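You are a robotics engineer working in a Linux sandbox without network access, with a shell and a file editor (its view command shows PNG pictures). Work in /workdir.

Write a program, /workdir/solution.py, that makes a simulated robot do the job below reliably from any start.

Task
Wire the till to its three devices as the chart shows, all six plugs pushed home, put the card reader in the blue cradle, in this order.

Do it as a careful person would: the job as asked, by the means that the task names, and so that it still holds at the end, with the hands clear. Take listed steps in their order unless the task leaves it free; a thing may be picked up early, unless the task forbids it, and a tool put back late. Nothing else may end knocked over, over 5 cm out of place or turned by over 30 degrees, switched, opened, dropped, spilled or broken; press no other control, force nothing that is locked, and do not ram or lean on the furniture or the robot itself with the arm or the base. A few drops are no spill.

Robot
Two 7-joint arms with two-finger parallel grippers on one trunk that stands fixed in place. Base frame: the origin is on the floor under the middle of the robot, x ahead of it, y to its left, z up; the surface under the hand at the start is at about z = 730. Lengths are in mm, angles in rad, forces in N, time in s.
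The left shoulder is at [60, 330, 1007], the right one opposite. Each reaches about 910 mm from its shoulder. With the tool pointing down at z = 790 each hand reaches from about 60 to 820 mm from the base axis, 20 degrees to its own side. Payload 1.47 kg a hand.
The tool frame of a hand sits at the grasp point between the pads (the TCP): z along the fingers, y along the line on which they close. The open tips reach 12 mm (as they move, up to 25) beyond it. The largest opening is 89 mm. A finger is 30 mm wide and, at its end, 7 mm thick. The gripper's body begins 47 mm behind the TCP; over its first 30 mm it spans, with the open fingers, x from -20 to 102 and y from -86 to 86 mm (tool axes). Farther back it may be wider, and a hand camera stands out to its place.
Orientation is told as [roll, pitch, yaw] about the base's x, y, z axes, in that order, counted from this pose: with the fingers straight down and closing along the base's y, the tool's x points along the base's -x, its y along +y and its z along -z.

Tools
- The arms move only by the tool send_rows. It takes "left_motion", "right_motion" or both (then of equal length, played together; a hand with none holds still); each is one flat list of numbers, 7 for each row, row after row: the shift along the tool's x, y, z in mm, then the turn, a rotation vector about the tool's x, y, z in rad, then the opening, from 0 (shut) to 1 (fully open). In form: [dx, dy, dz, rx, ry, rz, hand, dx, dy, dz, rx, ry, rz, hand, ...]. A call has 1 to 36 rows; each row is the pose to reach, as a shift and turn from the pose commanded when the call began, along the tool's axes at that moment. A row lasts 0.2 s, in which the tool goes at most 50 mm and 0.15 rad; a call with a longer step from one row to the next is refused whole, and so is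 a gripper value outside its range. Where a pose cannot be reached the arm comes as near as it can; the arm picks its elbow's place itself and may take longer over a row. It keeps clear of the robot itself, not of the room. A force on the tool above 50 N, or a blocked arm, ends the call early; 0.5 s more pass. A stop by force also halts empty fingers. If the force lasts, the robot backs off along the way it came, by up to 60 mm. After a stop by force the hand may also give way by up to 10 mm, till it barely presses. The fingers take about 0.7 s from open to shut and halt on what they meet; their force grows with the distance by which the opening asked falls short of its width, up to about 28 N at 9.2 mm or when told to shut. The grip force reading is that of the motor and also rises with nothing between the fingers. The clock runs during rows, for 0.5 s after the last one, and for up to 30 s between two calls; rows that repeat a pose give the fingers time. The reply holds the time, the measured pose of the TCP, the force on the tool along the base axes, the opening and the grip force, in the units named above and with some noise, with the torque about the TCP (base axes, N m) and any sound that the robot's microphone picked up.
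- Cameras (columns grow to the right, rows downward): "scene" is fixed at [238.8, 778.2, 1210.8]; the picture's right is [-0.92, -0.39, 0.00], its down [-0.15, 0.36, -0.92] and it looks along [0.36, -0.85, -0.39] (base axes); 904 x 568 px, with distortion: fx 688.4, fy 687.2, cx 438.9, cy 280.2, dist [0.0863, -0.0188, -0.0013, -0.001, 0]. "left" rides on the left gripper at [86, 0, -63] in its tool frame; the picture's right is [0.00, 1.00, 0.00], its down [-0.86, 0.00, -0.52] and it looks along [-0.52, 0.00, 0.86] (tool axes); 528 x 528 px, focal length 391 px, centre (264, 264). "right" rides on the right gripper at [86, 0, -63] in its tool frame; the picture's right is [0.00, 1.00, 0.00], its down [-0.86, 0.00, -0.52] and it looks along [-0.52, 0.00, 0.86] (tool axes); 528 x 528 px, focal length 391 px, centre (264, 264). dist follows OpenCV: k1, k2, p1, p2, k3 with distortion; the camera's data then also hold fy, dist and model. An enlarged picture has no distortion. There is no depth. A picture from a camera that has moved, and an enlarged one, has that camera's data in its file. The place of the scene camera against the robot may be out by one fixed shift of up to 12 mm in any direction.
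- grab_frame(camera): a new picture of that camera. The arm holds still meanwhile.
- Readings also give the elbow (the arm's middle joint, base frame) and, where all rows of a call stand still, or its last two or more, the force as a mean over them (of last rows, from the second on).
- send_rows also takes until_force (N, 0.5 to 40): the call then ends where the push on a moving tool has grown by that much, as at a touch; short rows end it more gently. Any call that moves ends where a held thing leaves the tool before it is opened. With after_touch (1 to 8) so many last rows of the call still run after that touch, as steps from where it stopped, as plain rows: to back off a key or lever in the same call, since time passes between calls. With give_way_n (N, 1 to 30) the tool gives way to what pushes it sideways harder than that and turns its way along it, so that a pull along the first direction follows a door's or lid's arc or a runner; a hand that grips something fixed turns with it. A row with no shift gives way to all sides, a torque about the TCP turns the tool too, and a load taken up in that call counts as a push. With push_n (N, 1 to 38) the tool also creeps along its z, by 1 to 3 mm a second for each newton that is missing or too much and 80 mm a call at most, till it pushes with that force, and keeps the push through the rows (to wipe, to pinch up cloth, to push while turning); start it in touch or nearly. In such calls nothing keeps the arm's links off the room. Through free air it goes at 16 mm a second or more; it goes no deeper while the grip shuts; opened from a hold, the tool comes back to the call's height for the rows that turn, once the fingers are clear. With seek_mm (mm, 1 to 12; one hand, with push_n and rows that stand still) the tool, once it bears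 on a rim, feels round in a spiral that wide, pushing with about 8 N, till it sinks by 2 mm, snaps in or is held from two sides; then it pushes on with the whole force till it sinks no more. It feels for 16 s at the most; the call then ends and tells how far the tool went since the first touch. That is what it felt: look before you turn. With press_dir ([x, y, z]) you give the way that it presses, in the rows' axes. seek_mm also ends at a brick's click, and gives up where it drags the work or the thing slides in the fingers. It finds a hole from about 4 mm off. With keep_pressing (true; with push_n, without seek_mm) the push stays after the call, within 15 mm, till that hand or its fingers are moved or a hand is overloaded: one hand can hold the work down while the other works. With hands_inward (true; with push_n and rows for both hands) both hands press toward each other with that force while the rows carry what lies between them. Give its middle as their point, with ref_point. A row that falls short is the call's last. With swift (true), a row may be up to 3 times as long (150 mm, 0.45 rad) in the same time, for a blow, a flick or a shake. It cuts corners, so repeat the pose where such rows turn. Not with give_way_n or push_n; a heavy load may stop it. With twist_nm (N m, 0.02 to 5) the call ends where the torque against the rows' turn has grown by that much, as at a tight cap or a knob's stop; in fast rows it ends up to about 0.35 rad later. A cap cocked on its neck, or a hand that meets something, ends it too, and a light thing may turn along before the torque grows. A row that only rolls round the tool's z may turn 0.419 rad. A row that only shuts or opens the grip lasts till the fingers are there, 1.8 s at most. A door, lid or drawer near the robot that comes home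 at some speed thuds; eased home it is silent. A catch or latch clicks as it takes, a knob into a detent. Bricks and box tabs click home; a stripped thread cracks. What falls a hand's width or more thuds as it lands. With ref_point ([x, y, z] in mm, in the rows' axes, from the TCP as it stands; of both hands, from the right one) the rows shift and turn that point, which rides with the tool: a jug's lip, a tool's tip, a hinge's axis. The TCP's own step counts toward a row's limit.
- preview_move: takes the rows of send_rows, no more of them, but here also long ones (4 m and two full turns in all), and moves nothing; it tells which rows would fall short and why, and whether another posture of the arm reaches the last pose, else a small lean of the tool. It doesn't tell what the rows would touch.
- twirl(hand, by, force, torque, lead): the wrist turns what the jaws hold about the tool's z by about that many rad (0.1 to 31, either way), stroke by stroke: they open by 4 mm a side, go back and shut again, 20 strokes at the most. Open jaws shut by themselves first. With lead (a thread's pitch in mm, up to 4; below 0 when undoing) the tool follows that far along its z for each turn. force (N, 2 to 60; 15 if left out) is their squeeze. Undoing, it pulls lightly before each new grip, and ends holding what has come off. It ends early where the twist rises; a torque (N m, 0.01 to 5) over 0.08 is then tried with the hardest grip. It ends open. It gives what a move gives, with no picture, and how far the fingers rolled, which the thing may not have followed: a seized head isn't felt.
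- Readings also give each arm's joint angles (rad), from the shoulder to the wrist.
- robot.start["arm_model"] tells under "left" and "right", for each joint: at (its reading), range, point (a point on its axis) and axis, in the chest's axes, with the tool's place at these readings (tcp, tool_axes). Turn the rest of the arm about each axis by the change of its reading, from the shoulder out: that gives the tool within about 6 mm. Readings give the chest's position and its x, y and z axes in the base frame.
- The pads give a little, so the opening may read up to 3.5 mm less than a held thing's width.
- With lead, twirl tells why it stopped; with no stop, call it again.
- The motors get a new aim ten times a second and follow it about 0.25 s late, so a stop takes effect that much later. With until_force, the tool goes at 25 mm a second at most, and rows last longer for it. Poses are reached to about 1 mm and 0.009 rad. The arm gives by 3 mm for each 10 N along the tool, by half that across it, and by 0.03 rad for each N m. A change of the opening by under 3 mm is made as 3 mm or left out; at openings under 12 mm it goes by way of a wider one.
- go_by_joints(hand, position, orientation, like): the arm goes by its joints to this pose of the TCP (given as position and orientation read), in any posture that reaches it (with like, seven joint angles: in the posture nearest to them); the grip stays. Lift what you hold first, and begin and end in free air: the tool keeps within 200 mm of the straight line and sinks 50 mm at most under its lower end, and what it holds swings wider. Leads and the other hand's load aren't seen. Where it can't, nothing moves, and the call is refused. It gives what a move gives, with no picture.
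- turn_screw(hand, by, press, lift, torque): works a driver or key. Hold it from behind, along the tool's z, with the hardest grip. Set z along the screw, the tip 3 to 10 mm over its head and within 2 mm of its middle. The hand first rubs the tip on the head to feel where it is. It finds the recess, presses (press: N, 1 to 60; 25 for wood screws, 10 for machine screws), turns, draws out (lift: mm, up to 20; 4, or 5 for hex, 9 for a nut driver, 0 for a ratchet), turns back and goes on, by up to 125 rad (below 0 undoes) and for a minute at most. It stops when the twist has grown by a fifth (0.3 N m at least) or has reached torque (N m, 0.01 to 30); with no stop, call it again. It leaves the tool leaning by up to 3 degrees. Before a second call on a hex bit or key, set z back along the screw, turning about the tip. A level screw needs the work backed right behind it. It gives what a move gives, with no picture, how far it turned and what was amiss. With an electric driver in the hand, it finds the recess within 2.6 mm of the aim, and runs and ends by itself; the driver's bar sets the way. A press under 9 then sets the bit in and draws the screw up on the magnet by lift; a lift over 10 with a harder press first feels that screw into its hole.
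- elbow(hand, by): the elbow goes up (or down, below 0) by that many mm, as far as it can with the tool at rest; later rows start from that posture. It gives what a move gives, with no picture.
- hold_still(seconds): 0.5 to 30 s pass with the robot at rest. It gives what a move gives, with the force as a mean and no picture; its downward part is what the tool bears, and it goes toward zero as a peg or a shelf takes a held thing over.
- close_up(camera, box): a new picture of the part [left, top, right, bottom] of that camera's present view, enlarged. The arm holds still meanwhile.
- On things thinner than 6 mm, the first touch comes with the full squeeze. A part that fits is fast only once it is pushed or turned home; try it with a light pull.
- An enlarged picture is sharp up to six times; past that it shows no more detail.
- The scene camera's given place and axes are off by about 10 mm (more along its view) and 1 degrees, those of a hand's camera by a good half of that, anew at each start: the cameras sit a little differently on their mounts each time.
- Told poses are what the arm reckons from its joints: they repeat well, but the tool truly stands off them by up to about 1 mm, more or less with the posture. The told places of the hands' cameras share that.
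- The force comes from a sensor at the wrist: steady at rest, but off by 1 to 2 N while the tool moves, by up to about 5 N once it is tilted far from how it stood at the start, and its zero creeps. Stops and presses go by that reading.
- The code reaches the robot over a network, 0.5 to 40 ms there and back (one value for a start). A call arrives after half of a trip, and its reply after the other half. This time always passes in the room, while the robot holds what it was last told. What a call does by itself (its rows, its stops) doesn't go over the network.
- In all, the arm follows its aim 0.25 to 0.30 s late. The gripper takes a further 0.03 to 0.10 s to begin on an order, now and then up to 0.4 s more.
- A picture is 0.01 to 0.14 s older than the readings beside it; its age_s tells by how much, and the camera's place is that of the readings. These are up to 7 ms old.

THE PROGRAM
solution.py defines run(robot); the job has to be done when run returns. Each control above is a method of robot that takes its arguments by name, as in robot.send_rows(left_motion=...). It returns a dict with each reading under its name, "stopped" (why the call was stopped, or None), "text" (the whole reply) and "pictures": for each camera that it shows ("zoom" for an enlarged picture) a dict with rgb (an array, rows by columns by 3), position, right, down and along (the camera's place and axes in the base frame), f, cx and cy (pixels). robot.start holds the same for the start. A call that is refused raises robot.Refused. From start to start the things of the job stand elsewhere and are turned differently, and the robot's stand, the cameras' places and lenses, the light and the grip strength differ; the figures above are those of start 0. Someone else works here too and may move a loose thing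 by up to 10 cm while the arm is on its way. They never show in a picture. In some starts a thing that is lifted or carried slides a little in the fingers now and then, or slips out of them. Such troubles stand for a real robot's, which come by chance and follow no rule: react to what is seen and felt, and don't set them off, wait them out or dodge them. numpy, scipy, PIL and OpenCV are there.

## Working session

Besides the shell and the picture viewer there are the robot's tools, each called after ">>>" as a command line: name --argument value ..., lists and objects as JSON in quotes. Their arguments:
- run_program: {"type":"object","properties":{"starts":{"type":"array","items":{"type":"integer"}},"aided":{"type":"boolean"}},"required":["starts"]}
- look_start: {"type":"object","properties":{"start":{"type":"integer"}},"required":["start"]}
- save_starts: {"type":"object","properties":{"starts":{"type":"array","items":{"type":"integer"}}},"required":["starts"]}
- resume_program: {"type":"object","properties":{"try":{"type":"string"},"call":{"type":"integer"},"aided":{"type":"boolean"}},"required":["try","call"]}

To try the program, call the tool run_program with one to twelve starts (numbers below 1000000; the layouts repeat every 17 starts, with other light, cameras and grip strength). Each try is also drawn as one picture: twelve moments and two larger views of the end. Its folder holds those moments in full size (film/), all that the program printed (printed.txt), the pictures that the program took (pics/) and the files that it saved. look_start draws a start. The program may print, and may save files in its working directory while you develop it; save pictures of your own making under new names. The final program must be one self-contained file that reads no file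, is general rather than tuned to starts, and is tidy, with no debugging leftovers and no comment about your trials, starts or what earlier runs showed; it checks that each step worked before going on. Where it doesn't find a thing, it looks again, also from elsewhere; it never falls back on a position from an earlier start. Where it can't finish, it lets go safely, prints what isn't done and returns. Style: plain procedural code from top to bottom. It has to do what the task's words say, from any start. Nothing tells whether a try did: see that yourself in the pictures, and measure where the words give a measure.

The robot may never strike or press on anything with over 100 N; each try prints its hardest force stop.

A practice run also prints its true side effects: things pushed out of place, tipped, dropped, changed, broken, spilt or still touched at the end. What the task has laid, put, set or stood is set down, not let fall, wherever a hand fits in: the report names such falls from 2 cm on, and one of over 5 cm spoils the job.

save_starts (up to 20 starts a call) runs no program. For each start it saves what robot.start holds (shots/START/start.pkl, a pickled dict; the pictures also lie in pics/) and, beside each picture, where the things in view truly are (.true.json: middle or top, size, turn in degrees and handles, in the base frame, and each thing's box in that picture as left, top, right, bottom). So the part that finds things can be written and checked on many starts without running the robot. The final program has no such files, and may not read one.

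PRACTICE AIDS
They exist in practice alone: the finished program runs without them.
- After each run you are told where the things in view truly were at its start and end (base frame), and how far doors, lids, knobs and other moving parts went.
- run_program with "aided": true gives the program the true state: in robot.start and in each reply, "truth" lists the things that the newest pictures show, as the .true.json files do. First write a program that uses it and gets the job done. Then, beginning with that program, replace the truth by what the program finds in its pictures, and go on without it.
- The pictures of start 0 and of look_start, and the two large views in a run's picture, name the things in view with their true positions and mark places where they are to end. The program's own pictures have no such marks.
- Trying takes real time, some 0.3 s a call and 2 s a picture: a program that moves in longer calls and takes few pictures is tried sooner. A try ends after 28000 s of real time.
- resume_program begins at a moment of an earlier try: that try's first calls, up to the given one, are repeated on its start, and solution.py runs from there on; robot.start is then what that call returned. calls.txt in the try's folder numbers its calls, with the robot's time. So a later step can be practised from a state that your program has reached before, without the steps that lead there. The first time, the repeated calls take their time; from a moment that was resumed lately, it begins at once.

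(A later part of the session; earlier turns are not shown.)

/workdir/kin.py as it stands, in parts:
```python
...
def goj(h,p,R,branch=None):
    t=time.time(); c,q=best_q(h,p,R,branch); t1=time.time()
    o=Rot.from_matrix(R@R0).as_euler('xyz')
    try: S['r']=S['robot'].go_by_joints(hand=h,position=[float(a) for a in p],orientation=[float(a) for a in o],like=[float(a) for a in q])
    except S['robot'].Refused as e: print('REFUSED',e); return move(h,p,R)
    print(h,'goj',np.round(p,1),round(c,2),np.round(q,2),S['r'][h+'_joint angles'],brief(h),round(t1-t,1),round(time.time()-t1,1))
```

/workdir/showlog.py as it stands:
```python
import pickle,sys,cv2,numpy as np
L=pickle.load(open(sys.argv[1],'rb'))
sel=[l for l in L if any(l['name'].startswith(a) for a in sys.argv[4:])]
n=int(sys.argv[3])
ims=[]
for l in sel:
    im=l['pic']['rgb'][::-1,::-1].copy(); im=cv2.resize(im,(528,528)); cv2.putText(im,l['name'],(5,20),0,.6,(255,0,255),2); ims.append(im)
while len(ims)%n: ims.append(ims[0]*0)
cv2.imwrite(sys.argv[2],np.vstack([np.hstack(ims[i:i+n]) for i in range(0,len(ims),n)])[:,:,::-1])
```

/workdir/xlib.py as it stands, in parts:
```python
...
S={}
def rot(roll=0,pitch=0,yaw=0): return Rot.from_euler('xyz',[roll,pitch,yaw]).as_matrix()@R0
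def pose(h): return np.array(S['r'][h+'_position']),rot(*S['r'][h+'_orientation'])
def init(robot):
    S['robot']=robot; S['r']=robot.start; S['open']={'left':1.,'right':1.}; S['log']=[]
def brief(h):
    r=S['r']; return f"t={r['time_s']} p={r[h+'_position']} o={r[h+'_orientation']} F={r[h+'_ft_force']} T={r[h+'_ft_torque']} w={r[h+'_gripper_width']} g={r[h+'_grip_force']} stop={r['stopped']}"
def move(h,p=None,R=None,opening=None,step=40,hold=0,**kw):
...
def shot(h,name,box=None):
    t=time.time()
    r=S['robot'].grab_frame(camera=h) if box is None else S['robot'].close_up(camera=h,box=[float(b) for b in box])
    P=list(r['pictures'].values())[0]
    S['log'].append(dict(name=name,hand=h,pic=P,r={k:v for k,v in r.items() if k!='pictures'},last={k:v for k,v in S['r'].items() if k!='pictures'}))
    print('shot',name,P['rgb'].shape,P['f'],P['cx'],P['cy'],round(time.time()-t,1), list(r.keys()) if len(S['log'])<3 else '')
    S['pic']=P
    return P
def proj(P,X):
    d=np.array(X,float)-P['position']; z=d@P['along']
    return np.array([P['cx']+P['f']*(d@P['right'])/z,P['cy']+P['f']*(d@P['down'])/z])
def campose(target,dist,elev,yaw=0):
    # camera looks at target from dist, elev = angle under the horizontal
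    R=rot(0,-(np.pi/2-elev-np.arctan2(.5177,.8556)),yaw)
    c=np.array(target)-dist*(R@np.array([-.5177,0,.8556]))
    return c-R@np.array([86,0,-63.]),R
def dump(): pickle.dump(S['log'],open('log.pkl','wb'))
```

View /workdir/v/a.png

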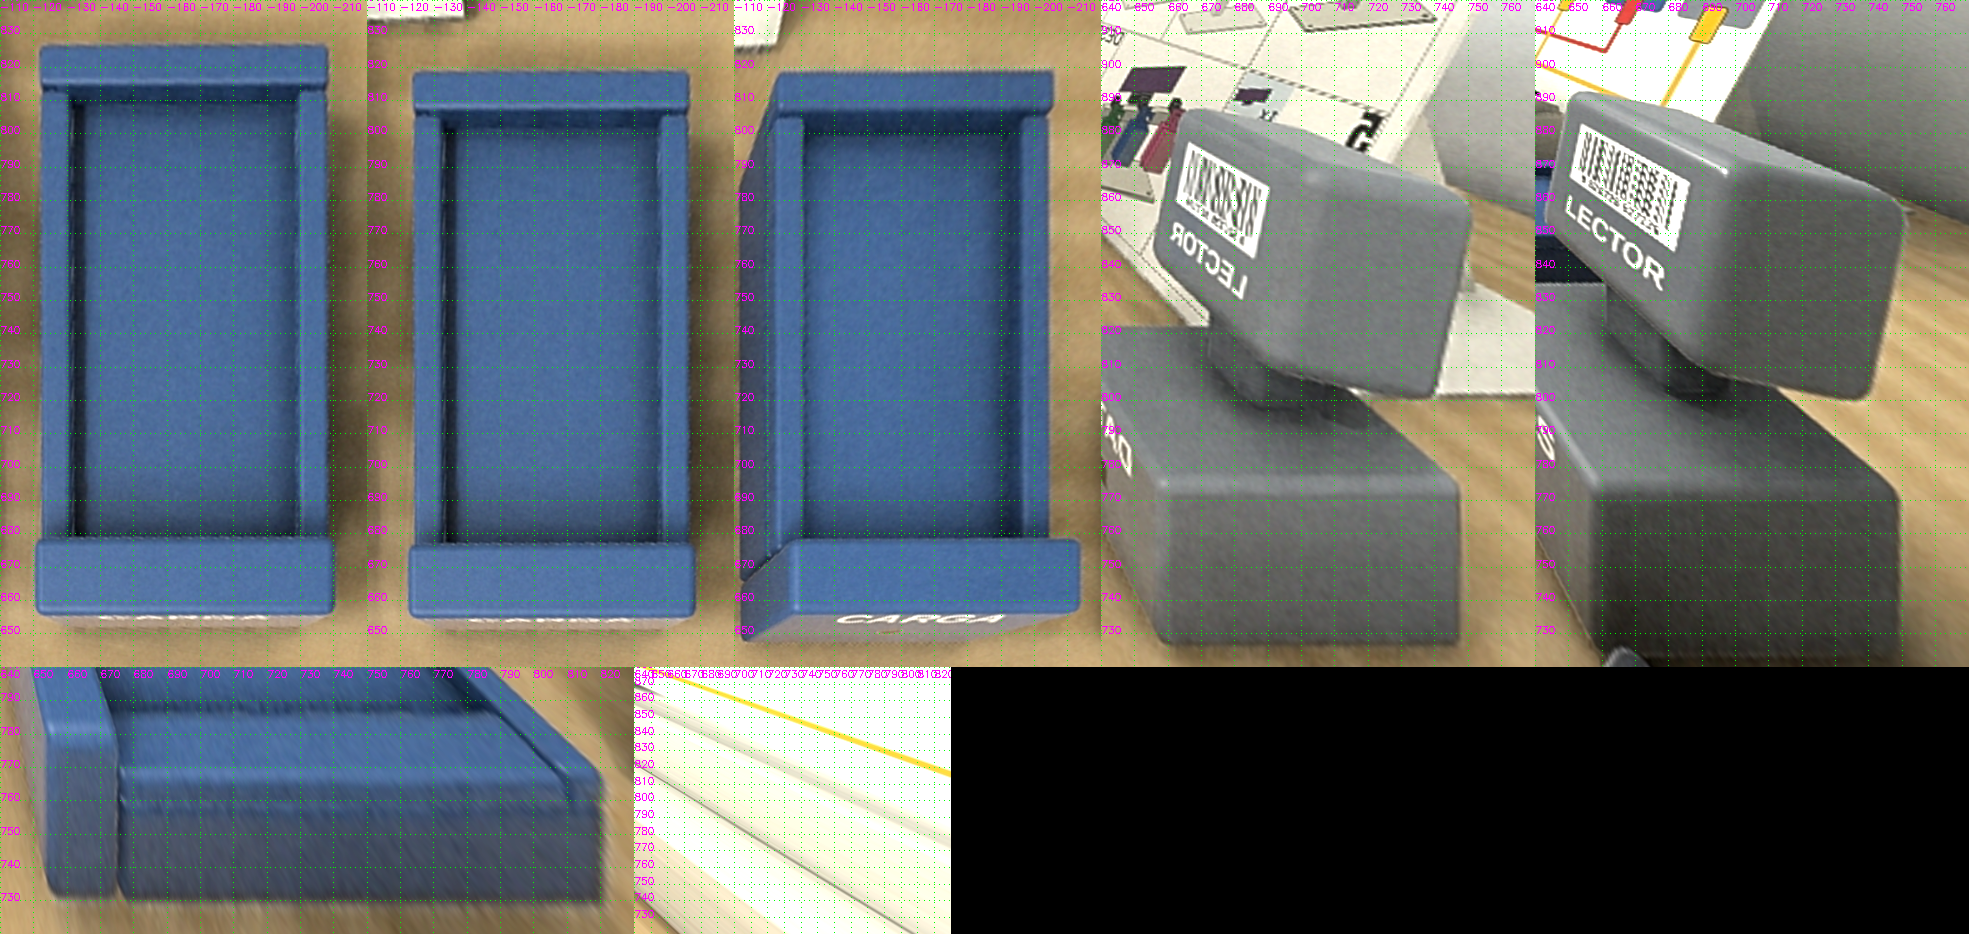

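```bash
cd /workdir; cat > x3.py <<'E'
def extra():
    t=[t for t in S['r']['text'].split('\n') if not t.startswith(('left_','right_','chest','time','left joints','right joints'))]
    if t: print('    ',t)
def truth(h):
    shot(h,'t'); r=S['log'][-1]['r']
    return r['truth']
def rel(h,d,n=1,hold=0,**kw):
    p0,Rc=pose(h); dd=Rc.T@np.array(d,float); rows=[]
    for i in list(range(1,n+1))+[n]*hold: rows+=[*(dd*i/n),0,0,0,S['open'][h]]
    t=time.time()
    S['r']=S['robot'].send_rows(**{h+'_motion':[float(a) for a in rows]},**kw)
    print(h,'rel',d,brief(h),round(time.time()-t,1)); extra()
def run(robot):
    init(robot); h='right'
    goj('left',[330,540,1060],rot(0,0,0))
    goj(h,[480,-180,850],rot(0,0,0),-1)
    for o in (1,.65,.35,.2,0.):
        move(h,[480,-180,765],rot(),opening=o,hold=4)
        rel(h,[0,0,-30],n=15,until_force=3)
        S['r']=robot.hold_still(seconds=.5); print(brief(h))
        rel(h,[0,0,10])
    move(h,[480,-180,850],opening=.42)
    yaw=np.radians(11); tilt=np.radians(10); a=np.array([np.cos(yaw),np.sin(yaw),0]); R=rot(0,-tilt,yaw)
    body=np.array([544,-35,737.5])-1.5*a
    tipc=body-5*a; tipc[2]=730+1+15*np.sin(tilt); p=tipc-24.5*R[:,2]
    move(h,p+[0,0,60],R); move(h,p+[0,0,15],R,hold=1); shot(h,'pre'); move(h,p,R,step=5,hold=1); shot(h,'pre')
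    move(h,opening=0,hold=0); move(h,hold=2); shot(h,'held'); shot(h,'heldz',[164,310,364,510])
    p1,R1=pose(h); tip=R1.T@(body+28*a-p1); print('tip in tool',tip)
    rel(h,[0,0,30],n=3)
    R=rot(0,-tilt,0); sock=np.array([655,-25,754.])
    move(h,sock-R@tip-[12,0,0],R,step=15,hold=2); move(h,sock-R@tip-[12,0,0],R,hold=2)
    shot(h,'held'); shot(h,'heldz',[164,328,364,528]); print(S['log'][-1]['r']['truth'])
    c=proj(robot.start['pictures']['scene'],sock); shot('scene','side',[c[0]-50,c[1]-50,c[0]+110,c[1]+50])
    for off in ((0,0),(2,0),(-2,0),(0,2),(0,-2),(1,0),(-1,0),(0,1),(0,-1)):
        print('OFF',off)
        move(h,sock-R@tip+[-5,*off],R,hold=1)
        rel(h,[11,0,0],n=11,until_force=4)
        rel(h,[-12,0,0],n=3)
    move(h,sock-R@tip+[-5,0,0],R,hold=1)
    rel(h,[6,0,0],n=6,until_force=3)
    pd=pose(h)[1].T@[1,0,0]
    rel(h,[0,0,0],n=5,push_n=22,seek_mm=4,press_dir=[float(x) for x in pd])
    shot(h,'in'); shot(h,'inz',[164,328,364,528]); print(S['log'][-1]['r']['truth'])
    shot('scene','side',[c[0]-50,c[1]-50,c[0]+110,c[1]+50])
    rel(h,[5,0,0],n=10,until_force=10)
    rel(h,[-3,0,0],n=6,hold=2)
    move(h,opening=.4,hold=4); rel(h,[-10,0,50],n=3)
    shot(h,'in'); print(S['log'][-1]['r']['truth'])
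    dump()
E
cat xlib.py kin.py x3.py > solution.py
```

```text
(no output)
```

>>> run_program --starts '[0]' --aided true

```text
start 0: the program ran to its end; ended at 106 s after 76 calls; force stops 0; side effects: none; picture: runs/004_start0/film.png
truly, at the start (base frame, mm): blue lead middle [467.0, 225.0, 733.0]; blue plug middle [561.0, 318.0, 737.0], turned -88.0 degrees; blue plug middle [566.0, 138.0, 737.0], turned -88.0 degrees; yellow lead middle [422.0, 53.0, 734.0]; yellow plug middle [501.0, 181.0, 738.0], turned -79.0 degrees; yellow plug middle [544.0, -35.0, 737.0], turned -79.0 degrees; red lead middle [442.0, -166.0, 733.0]; red plug middle [568.0, -125.0, 737.0], turned -115.0 degrees; red plug middle [491.0, -288.0, 737.0], turned -115.0 degrees; card reader middle [613.0, -397.0, 744.0], turned -63.0 degrees; blue cradle top [743.0, -165.0, 760.0], turned -90.0 degrees
truly, at the end (base frame, mm): blue lead middle [467.0, 225.0, 733.0]; blue plug middle [561.0, 318.0, 737.0], turned -88.0 degrees; blue plug middle [566.0, 138.0, 737.0], turned -88.0 degrees; yellow lead middle [479.0, 54.0, 738.0]; yellow plug middle [501.0, 181.0, 738.0], turned -78.0 degrees; yellow plug middle [641.0, -25.0, 755.0], turned -90.0 degrees; red lead middle [442.0, -166.0, 733.0]; red plug middle [568.0, -125.0, 737.0], turned -115.0 degrees; red plug middle [491.0, -288.0, 737.0], turned -115.0 degrees; blue cradle top [743.0, -165.0, 760.0], turned -90.0 degrees; wiring chart middle [956.0, 78.0, 863.0], turned -88.0 degrees
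e now lies on the row's line, as far along as the tool got 3.6
     ["stopped in row 9 (right hand): the force on the tool changed by as much as was asked; the commanded pose now lies on the row's line, as far along as the tool got"]
right rel [-3, 0, 0] t=102.3 p=[632.3, -24.5, 774.5] o=[-0.007, -0.133, 0.0] F=[4.6, 1.7, -1.8] T=[0.01, -0.12, 0.05] w=18.7 g=27.9 stop=None 3.0
right move [632.3 -24.5 774.5] 1 t=104.5 p=[632.3, -24.5, 774.5] o=[-0.007, -0.133, 0.0] F=[-0.2, -0.1, 0.2] T=[0.0, -0.03, 0.0] w=35.9 g=0.1 stop=None pics [] 2.5
right rel [-10, 0, 50] t=105.7 p=[619.3, -25.1, 824.0] o=[-0.007, -0.133, 0.001] F=[-0.2, 0.2, 0.0] T=[-0.02, -0.03, 0.0] w=35.9 g=0.1 stop=None 2.2
shot in (528, 528, 3) 391.0 264.0 264.0 0.8 
[{'name': 'blue lead', 'centre': [467.0, 225.0, 733.0], 'corners': [[538.0, 318.0, 737.0], [455.0, 303.0, 732.0], [447.0, 154.0, 732.0], [544.0, 138.0, 737.0]], 'top_z': 738.0}, {'name': 'blue plug', 'centre': [561.0, 318.0, 737.0], 'size': [19.0, 15.0, 49.0], 'yaw': -88.0, 'tilt': 90, 'foot_top_z': [730.0, 745.0]}, {'name': 'blue plug', 'centre': [566.0, 138.0, 737.0], 'size': [19.0, 15.0, 49.0], 'yaw': -88.0, 'tilt': 90, 'foot_top_z': [730.0, 745.0]}, {'name': 'yellow lead', 'centre': [479.0, 54.0, 738.0], 'corners': [[477.0, 176.0, 738.0], [406.0, 132.0, 734.0], [546.0, -28.0, 744.0], [617.0, -25.0, 755.0]], 'top_z': 756.0}, {'name': 'yellow plug', 'centre': [501.0, 181.0, 738.0], 'size': [19.0, 15.0, 53.0], 'yaw': -78.0, 'tilt': 88, 'foot_top_z': [730.0, 746.0]}, {'name': 'yellow plug', 'centre': [641.0, -25.0, 755.0], 'size': [19.0, 15.0, 53.0], 'yaw': -90.0, 'tilt': 88, 'foot_top_z': [746.0, 763.0]}, {'name': 'red lead', 'centre': [442.0, -166.0, 733.0], 'corners': [[461.0, -92.0, 732.0], [397.0, -229.0, 732.0], [471.0, -279.0, 737.0], [547.0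, -116.0, 737.0]], 'top_z': 738.0}, {'name': 'red plug', 'centre': [568.0, -125.0, 737.0], 'size': [15.0, 15.0, 50.0], 'yaw': -115.0, 'tilt': 90, 'foot_top_z': [730.0, 745.0]}, {'name': 'red plug', 'centre': [491.0, -288.0, 737.0], 'size': [15.0, 15.0, 50.0], 'yaw': -115.0, 'tilt': 90, 'foot_top_z': [730.0, 745.0]}, {'name': 'card reader', 'centre': [613.0, -397.0, 744.0], 'size': [56.0, 118.0, 28.0], 'yaw': -63.0, 'tilt': 0, 'foot_top_z': [730.0, 758.0]}, {'name': 'blue cradle', 'top': [743.0, -165.0, 760.0], 'size': [66.0, 132.0], 'yaw': -90.0}, {'name': 'wiring chart', 'centre': [956.0, 78.0, 863.0], 'size': [420.0, 193.0, 265.0], 'yaw': -88.0, 'tilt': 0, 'foot_top_z': [730.0, 995.0]}]
```

```bash
cd /workdir; grep -v "^\[{" runs/004_start0/printed.txt | grep -v "^shot" | sed 's/stop=None//; s/pics \[\]//; s/right //; s/: the force on the tool changed.*tool got//; s/ \(right hand\)//' | grep -v "stopped in row" | cut -c1-170;  python3 showlog.py runs/004_start0/log.pkl v/a.png 4 pre held side in
```

```text
left goj [ 330  540 1060] 0.38 [-0.47 -0.47 -0.15  2.22 -0.07  1.39  2.55] [-0.51, -0.475, -0.122, 2.222, -0.052, 1.389, 2.527] t=6.7 p=[329.4, 540.0, 1060.3] o=[-0.002, 
goj [ 480 -180  850] 0.6 [-0.73  0.2   1.08  2.29 -0.25  0.77 -2.61] [-0.709, 0.194, 1.063, 2.288, -0.243, 0.775, -2.62] t=9.8 p=[480.0, -180.1, 849.9] o=[0.0, 0.002, 0.0
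move [ 480. -180.  765.] 3 t=11.8 p=[479.4, -179.7, 764.9] o=[0.0, 0.002, 0.0] F=[0.0, 0.0, 0.2] T=[0.0, -0.01, -0.01] w=88.9 g=0.0   2.0
t=16.0 p=[480.0, -179.6, 742.0] o=[0.0, 0.002, 0.0] F=[0.2, 0.1, 0.3] T=[0.0, 0.0, 0.0] w=88.9 g=0.1 
rel [0, 0, 10] t=16.8 p=[479.5, -179.7, 751.4] o=[0.0, 0.002, 0.0] F=[0.0, -0.2, -0.1] T=[0.03, 0.0, 0.0] w=88.9 g=0.0  1.0
move [ 480. -180.  765.] 1 t=18.4 p=[480.7, -179.8, 765.4] o=[0.003, -0.005, 0.0] F=[0.0, 0.0, -0.2] T=[0.0, -0.01, -0.01] w=58.0 g=0.1   1.8
t=21.8 p=[480.6, -179.7, 751.4] o=[0.002, -0.005, 0.0] F=[0.3, 0.0, 0.4] T=[-0.01, 0.0, 0.0] w=58.0 g=0.2 
rel [0, 0, 10] t=22.5 p=[479.7, -179.9, 760.3] o=[0.002, -0.005, 0.0] F=[0.0, 0.0, 0.0] T=[0.0, 0.0, -0.01] w=58.0 g=0.1  1.0
move [ 480. -180.  765.] 1 t=24.1 p=[481.2, -180.4, 766.2] o=[0.0, 0.001, 0.0] F=[-0.1, -0.1, 0.2] T=[0.0, -0.03, 0.0] w=30.7 g=0.1   1.5
t=27.1 p=[481.0, -179.8, 754.7] o=[-0.002, 0.001, 0.0] F=[-0.1, 0.0, 0.5] T=[-0.01, -0.01, 0.01] w=30.7 g=0.0 
rel [0, 0, 10] t=27.9 p=[480.0, -180.2, 764.4] o=[-0.002, 0.001, 0.0] F=[0.0, -0.1, 0.2] T=[0.02, 0.0, 0.0] w=30.7 g=0.1  0.9
move [ 480. -180.  765.] 1 t=29.5 p=[480.4, -180.2, 765.4] o=[-0.002, 0.001, 0.0] F=[-0.1, -0.2, 0.1] T=[0.04, -0.01, 0.0] w=17.9 g=0.1   1.5
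t=32.4 p=[481.1, -180.4, 755.0] o=[-0.002, 0.001, 0.0] F=[0.1, -0.1, 0.1] T=[0.0, 0.01, 0.0] w=17.9 g=0.0 
rel [0, 0, 10] t=33.2 p=[480.3, -179.7, 764.5] o=[-0.002, 0.001, 0.0] F=[0.2, 0.0, 0.1] T=[0.0, 0.04, 0.0] w=17.9 g=0.0  0.7
move [ 480. -180.  765.] 1 t=34.8 p=[480.9, -180.5, 765.5] o=[-0.002, 0.001, 0.0] F=[0.1, -0.3, 0.0] T=[0.05, 0.01, 0.0] w=0.0 g=22.8   1.3
t=37.8 p=[481.0, -180.0, 754.1] o=[-0.002, 0.001, 0.0] F=[0.0, 0.1, 0.2] T=[0.0, 0.0, 0.0] w=0.0 g=22.8 
rel [0, 0, 10] t=38.6 p=[480.4, -180.2, 763.5] o=[-0.002, 0.001, 0.0] F=[-0.1, -0.1, 0.1] T=[0.02, -0.02, -0.01] w=0.0 g=22.9  0.9
move [ 480. -180.  850.] 3 t=39.8 p=[479.3, -180.3, 850.2] o=[-0.002, 0.0, 0.0] F=[-0.4, -0.3, 0.2] T=[0.03, -0.06, 0.0] w=36.9 g=0.0   1.3
move [533.4 -37.1 817.7] 4 t=41.1 p=[534.2, -36.9, 818.7] o=[0.002, -0.174, 0.192] F=[-0.1, -0.2, 0.5] T=[0.02, -0.03, -0.01] w=36.9 g=0.0   1.4
move [533.4 -37.1 772.7] 2 t=42.3 p=[533.0, -36.8, 772.9] o=[0.003, -0.176, 0.192] F=[0.1, -0.1, 0.2] T=[0.0, 0.02, -0.01] w=36.9 g=0.2   2.3
move [533.4 -37.1 757.7] 4 t=43.9 p=[533.9, -37.9, 757.6] o=[0.003, -0.176, 0.192] F=[-0.1, -0.2, 0.2] T=[0.03, -0.01, 0.0] w=36.9 g=0.0   1.7
move [533.9 -37.9 757.6] 1 t=44.8 p=[533.8, -37.9, 757.5] o=[0.003, -0.176, 0.192] F=[-0.2, -0.1, 0.2] T=[0.01, -0.03, 0.0] w=18.7 g=27.9   1.8
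move [533.8 -37.9 757.5] 1 t=46.0 p=[533.9, -37.9, 757.5] o=[0.003, -0.176, 0.192] F=[-0.1, -0.2, 0.2] T=[0.03, -0.01, 0.0] w=18.7 g=27.2   1.8
tip in tool [-32.89485702   0.84054296  26.16647173]
rel [0, 0, 30] t=47.2 p=[533.4, -37.7, 787.2] o=[0.003, -0.176, 0.192] F=[0.2, -0.3, 0.1] T=[0.04, 0.04, 0.0] w=18.7 g=28.1  2.6
move [606.1 -25.8 774.1] 5 t=49.2 p=[607.1, -25.7, 774.1] o=[-0.01, -0.173, -0.002] F=[-0.2, 0.0, -0.2] T=[0.01, -0.03, 0.0] w=18.7 g=28.5   5.9
move [606.1 -25.8 774.1] 1 t=50.3 p=[605.1, -25.5, 774.6] o=[0.002, -0.178, -0.003] F=[0.0, -0.2, 0.0] T=[0.02, -0.01, 0.0] w=18.7 g=27.9   1.9
OFF (0, 0)
move [613.1 -25.8 774.1] 1 t=51.4 p=[613.0, -26.4, 773.4] o=[0.002, -0.178, 0.005] F=[-0.2, -0.1, 0.0] T=[0.02, -0.02, 0.0] w=18.7 g=27.6   2.3
rel [-12, 0, 0] t=55.5 p=[609.6, -25.9, 773.1] o=[0.002, -0.175, 0.007] F=[-0.2, 0.0, -0.3] T=[0.0, -0.01, -0.01] w=18.7 g=27.9  3.9
OFF (2, 0)
move [613.1 -23.8 774.1] 1 t=56.5 p=[613.5, -23.5, 774.3] o=[0.002, -0.175, -0.004] F=[-0.2, 0.0, 0.0] T=[-0.02, -0.03, 0.0] w=18.7 g=27.7   2.9
rel [-12, 0, 0] t=60.0 p=[608.7, -23.7, 774.7] o=[0.0, -0.171, -0.003] F=[0.0, 0.0, 0.1] T=[-0.02, 0.01, -0.01] w=18.7 g=28.2  3.0
OFF (-2, 0)
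move [613.1 -27.8 774.1] 1 t=61.0 p=[612.9, -28.2, 773.4] o=[0.002, -0.18, -0.003] F=[-0.2, -0.3, 0.2] T=[0.03, -0.02, 0.01] w=18.7 g=27.6   3.0
rel [-12, 0, 0] t=64.5 p=[606.6, -28.0, 773.3] o=[0.003, -0.178, -0.003] F=[0.0, -0.3, 0.0] T=[0.04, 0.0, 0.01] w=18.7 g=28.0  3.6
OFF (0, 2)
move [613.1 -25.8 776.1] 1 t=65.4 p=[612.7, -25.9, 776.9] o=[0.0, -0.171, 0.007] F=[0.1, 0.1, 0.1] T=[-0.02, 0.02, 0.0] w=18.7 g=27.9   3.0
rel [-12, 0, 0] t=69.3 p=[608.9, -26.1, 777.0] o=[0.0, -0.171, 0.007] F=[0.2, 0.0, -0.3] T=[-0.01, 0.01, -0.01] w=18.7 g=28.1  2.7
OFF (0, -2)
move [613.1 -25.8 772.1] 1 t=70.3 p=[612.2, -25.3, 771.5] o=[0.0, -0.171, -0.002] F=[-0.3, 0.0, -0.2] T=[0.0, -0.04, 0.0] w=18.7 g=27.7   2.3
rel [-12, 0, 0] t=74.0 p=[607.0, -25.4, 772.1] o=[0.0, -0.171, -0.002] F=[-0.2, -0.1, 0.0] T=[0.02, -0.03, 0.0] w=18.7 g=28.0  4.1
OFF (1, 0)
move [613.1 -24.8 774.1] 1 t=74.9 p=[613.7, -25.7, 774.1] o=[0.003, -0.18, -0.004] F=[-0.3, 0.0, 0.0] T=[0.0, -0.04, -0.01] w=18.7 g=27.6   2.2
rel [-12, 0, 0] t=78.2 p=[608.2, -24.9, 773.3] o=[0.003, -0.18, -0.002] F=[0.4, 0.0, 0.1] T=[-0.01, 0.06, 0.01] w=18.7 g=27.7  2.2
OFF (-1, 0)
move [613.1 -26.8 774.1] 1 t=79.2 p=[612.8, -27.0, 774.6] o=[0.0, -0.171, -0.002] F=[-0.2, -0.2, 0.0] T=[0.01, -0.02, 0.01] w=18.7 g=27.6   3.2
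rel [-12, 0, 0] t=82.6 p=[606.9, -26.5, 774.1] o=[0.0, -0.171, -0.002] F=[0.1, -0.2, 0.0] T=[0.02, 0.01, 0.0] w=18.7 g=27.5  2.7
OFF (0, 1)
move [613.1 -25.8 775.1] 1 t=83.6 p=[613.1, -26.8, 775.1] o=[-0.009, -0.175, -0.002] F=[0.0, -0.5, -0.2] T=[0.06, -0.01, 0.01] w=18.7 g=28.1   2.2
rel [-12, 0, 0] t=87.1 p=[607.5, -26.4, 775.7] o=[-0.009, -0.175, -0.002] F=[-0.1, -0.1, -0.1] T=[0.01, -0.02, 0.0] w=18.7 g=27.8  3.0
OFF (0, -1)
move [613.1 -25.8 773.1] 1 t=88.0 p=[612.9, -26.0, 772.6] o=[0.004, -0.18, 0.007] F=[-0.2, 0.1, 0.1] T=[-0.02, -0.03, 0.01] w=18.7 g=28.3   2.2
rel [-12, 0, 0] t=91.7 p=[607.9, -25.6, 773.2] o=[0.004, -0.18, 0.005] F=[0.0, 0.1, 0.1] T=[-0.01, 0.0, 0.0] w=18.7 g=27.3  4.2
move [613.1 -25.8 774.1] 1 t=92.6 p=[613.1, -25.9, 773.1] o=[0.0, -0.171, -0.002] F=[-0.2, 0.0, 0.1] T=[0.0, -0.02, 0.01] w=18.7 g=27.2   2.2
rel [6, 0, 0] t=94.4 p=[619.0, -26.1, 773.7] o=[0.0, -0.171, -0.004] F=[-0.2, 0.1, 0.0] T=[-0.01, -0.03, 0.02] w=18.7 g=28.3  4.0
rel [-3, 0, 0] t=102.3 p=[632.3, -24.5, 774.5] o=[-0.007, -0.133, 0.0] F=[4.6, 1.7, -1.8] T=[0.01, -0.12, 0.05] w=18.7 g=27.9  3.0
move [632.3 -24.5 774.5] 1 t=104.5 p=[632.3, -24.5, 774.5] o=[-0.007, -0.133, 0.0] F=[-0.2, -0.1, 0.2] T=[0.0, -0.03, 0.0] w=35.9 g=0.1   2.5
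rel [-10, 0, 50] t=105.7 p=[619.3, -25.1, 824.0] o=[-0.007, -0.133, 0.001] F=[-0.2, 0.2, 0.0] T=[-0.02, -0.03, 0.0] w=35.9 g=0.1  2.2
```

View /workdir/v/a.png

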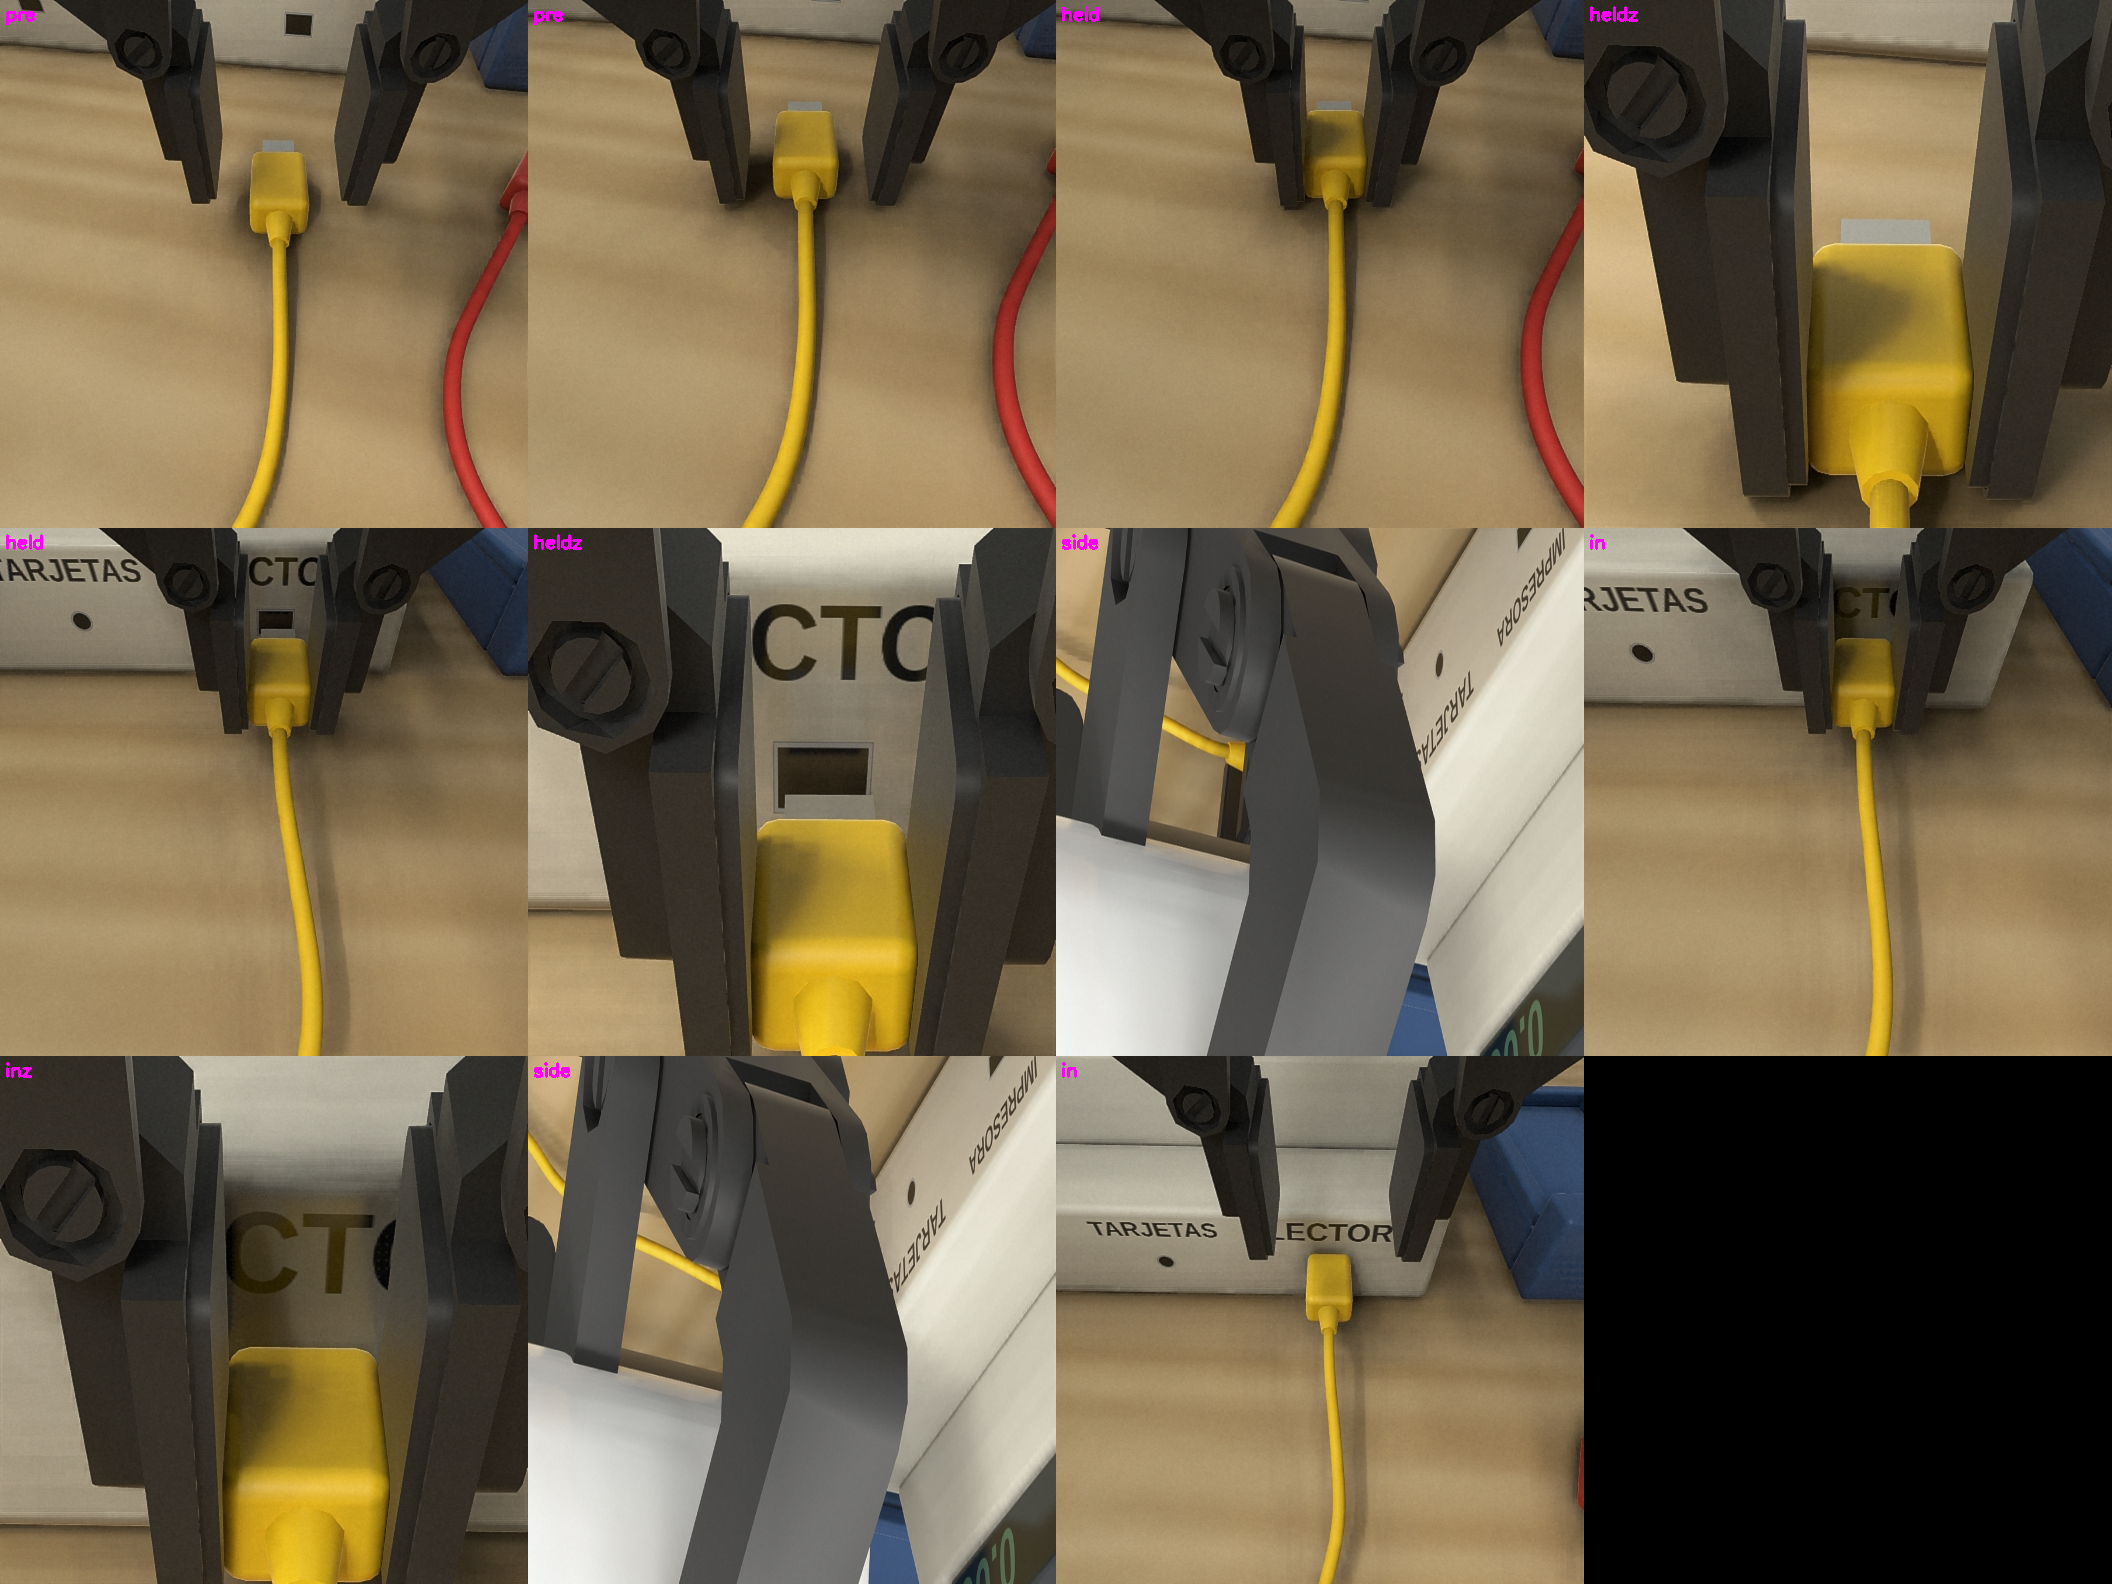

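```bash
cd /workdir; grep -E "rel \[(11|6|5|0, 0, 0|0, 0, -30)|OFF|seek|felt|click|sound" runs/004_start0/printed.txt | sed 's/stop=stopped in row/ROW/; s/(right hand).*//; s/right //' | cut -c1-260; grep -A1 "rel \[0, 0, 0\]" runs/004_start0/printed.txt | cut -c1-600
```

```text
rel [0, 0, -30] t=15.0 p=[480.0, -179.6, 742.0] o=[0.0, 0.002, 0.0] F=[0.1, 0.1, 0.7] T=[-0.01, -0.01, -0.01] w=88.9 g=0.2 ROW 13 
rel [0, 0, -30] t=20.7 p=[480.7, -179.7, 751.3] o=[0.002, -0.005, 0.0] F=[0.0, 0.0, 0.4] T=[-0.03, 0.0, 0.0] w=58.0 g=0.4 ROW 9 
rel [0, 0, -30] t=26.1 p=[480.9, -179.7, 754.6] o=[0.0, 0.001, 0.0] F=[-0.1, 0.0, 0.4] T=[-0.01, -0.01, 0.0] w=30.7 g=0.1 ROW 8 
rel [0, 0, -30] t=31.4 p=[480.6, -179.3, 754.9] o=[-0.002, 0.001, 0.0] F=[0.0, 0.0, 0.5] T=[-0.01, -0.01, 0.0] w=17.9 g=0.0 ROW 7 
rel [0, 0, -30] t=36.8 p=[480.9, -179.9, 754.1] o=[-0.002, 0.001, 0.0] F=[-0.1, -0.1, 0.2] T=[0.01, -0.03, 0.0] w=0.0 g=23.1 ROW 8 
OFF (0, 0)
rel [11, 0, 0] t=54.4 p=[621.8, -25.3, 773.8] o=[0.002, -0.175, 0.007] F=[-1.2, 0.3, -0.3] T=[0.05, 0.0, 0.02] w=18.7 g=28.1 ROW 11 
OFF (2, 0)
rel [11, 0, 0] t=58.8 p=[620.3, -24.0, 773.9] o=[0.0, -0.169, -0.004] F=[-1.1, -0.4, -0.1] T=[0.01, -0.03, -0.01] w=18.7 g=27.9 ROW 9 
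OFF (-2, 0)
rel [11, 0, 0] t=63.3 p=[618.6, -27.7, 772.8] o=[0.002, -0.178, -0.003] F=[-0.9, -0.3, -0.3] T=[0.03, -0.05, 0.01] w=18.7 g=28.5 ROW 9 
OFF (0, 2)
rel [11, 0, 0] t=68.2 p=[619.8, -25.5, 776.1] o=[0.0, -0.169, 0.007] F=[-1.2, 0.7, -1.3] T=[0.0, -0.01, 0.01] w=18.7 g=27.8 ROW 11 
OFF (0, -2)
rel [11, 0, 0] t=72.8 p=[619.3, -25.5, 772.1] o=[0.0, -0.171, -0.002] F=[-0.2, 0.2, 0.0] T=[-0.03, -0.03, -0.01] w=18.7 g=28.0 ROW 10 
OFF (1, 0)
rel [11, 0, 0] t=77.1 p=[619.8, -25.3, 774.3] o=[0.003, -0.18, -0.004] F=[-0.6, 0.1, 0.6] T=[0.01, -0.07, 0.01] w=18.7 g=28.0 ROW 8 
OFF (-1, 0)
rel [11, 0, 0] t=81.4 p=[618.5, -26.6, 774.0] o=[0.0, -0.171, -0.002] F=[-0.6, -0.1, -0.2] T=[0.02, -0.04, 0.01] w=18.7 g=27.9 ROW 9 
OFF (0, 1)
rel [11, 0, 0] t=85.9 p=[619.4, -25.4, 775.1] o=[-0.009, -0.175, 0.0] F=[-0.8, 0.2, -0.3] T=[0.02, -0.05, 0.01] w=18.7 g=28.0 ROW 9 
OFF (0, -1)
rel [11, 0, 0] t=90.5 p=[620.1, -25.0, 773.6] o=[0.004, -0.181, 0.007] F=[-0.4, 0.3, 1.8] T=[0.02, -0.04, 0.02] w=18.7 g=28.3 ROW 10 
rel [6, 0, 0] t=94.4 p=[619.0, -26.1, 773.7] o=[0.0, -0.171, -0.004] F=[-0.2, 0.1, 0.0] T=[-0.01, -0.03, 0.02] w=18.7 g=28.3 stop=None 4.0
rel [0, 0, 0] t=97.8 p=[632.3, -24.5, 774.5] o=[-0.005, -0.133, 0.0] F=[-0.4, 0.1, -0.5] T=[-0.03, -0.03, 0.0] w=18.7 g=27.7 ROW 5 
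rel [5, 0, 0] t=100.2 p=[632.4, -24.4, 774.6] o=[-0.009, -0.129, 0.0] F=[-1.0, -0.2, -0.1] T=[-0.03, -0.1, 0.0] w=18.7 g=27.6 ROW 9 
right rel [0, 0, 0] t=97.8 p=[632.3, -24.5, 774.5] o=[-0.005, -0.133, 0.0] F=[-0.4, 0.1, -0.5] T=[-0.03, -0.03, 0.0] w=18.7 g=27.7 stop=stopped in row 5 (right hand): it sank and bears again, or is held from two sides; the commanded pose is now the measured one 9.2
     ['the right tool went since the first touch: [9.5, 0.3, 0.5]', 'heard: snap', 'stopped in row 5 (right hand): it sank and bears again, or is held from two sides; the commanded pose is now the measured one']
```

```bash
cd /workdir; cat > x4.py <<'E'
import json
def run(robot):
    init(robot)
    T={t['name']:t for t in shot('scene','s') and S['log'][-1]['r']['truth']}
    yc=[t['top'][1] for t in robot.start['truth'] if t['name']=='blue cradle'][0]; xf=[t['top'][0] for t in robot.start['truth'] if t['name']=='blue cradle'][0]-88
    goj('left',[300,520,1080],rot(0,0,.9),-1)
    for h,s in (('right',-1),('left',1)):
        for y,el,yaw,dist in ((410,36,20,350),(330,58,8,360),(240,36,-10,340),(160,38,22,350),(70,36,-24,350)):
            p,R=campose([680,s*y+70,765],dist,np.radians(el),s*np.radians(yaw))
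            goj(h,p,R,-1)
            shot(h,f'far{h}')
        y0=yc+(-30 if s<0 else 215)
        for dy,el,yaw in ((0,35,25),(-40,48,0),(0,35,-25)):
            p,R=campose([xf,y0+dy*s,765],230,np.radians(el),s*np.radians(yaw))
            goj(h,p,R,-1); shot(h,f'near{h}')
        p,R=campose([xf-70,yc+(-70 if s<0 else 410),730],440,np.radians(70),0)
        goj(h,p,R); shot(h,f'top{h}')
        goj(h,[300,520*s,1080],rot(0,0,.9*s))
    dump()
E
cat xlib.py kin.py x4.py > solution.py
```

```text
(no output)
```

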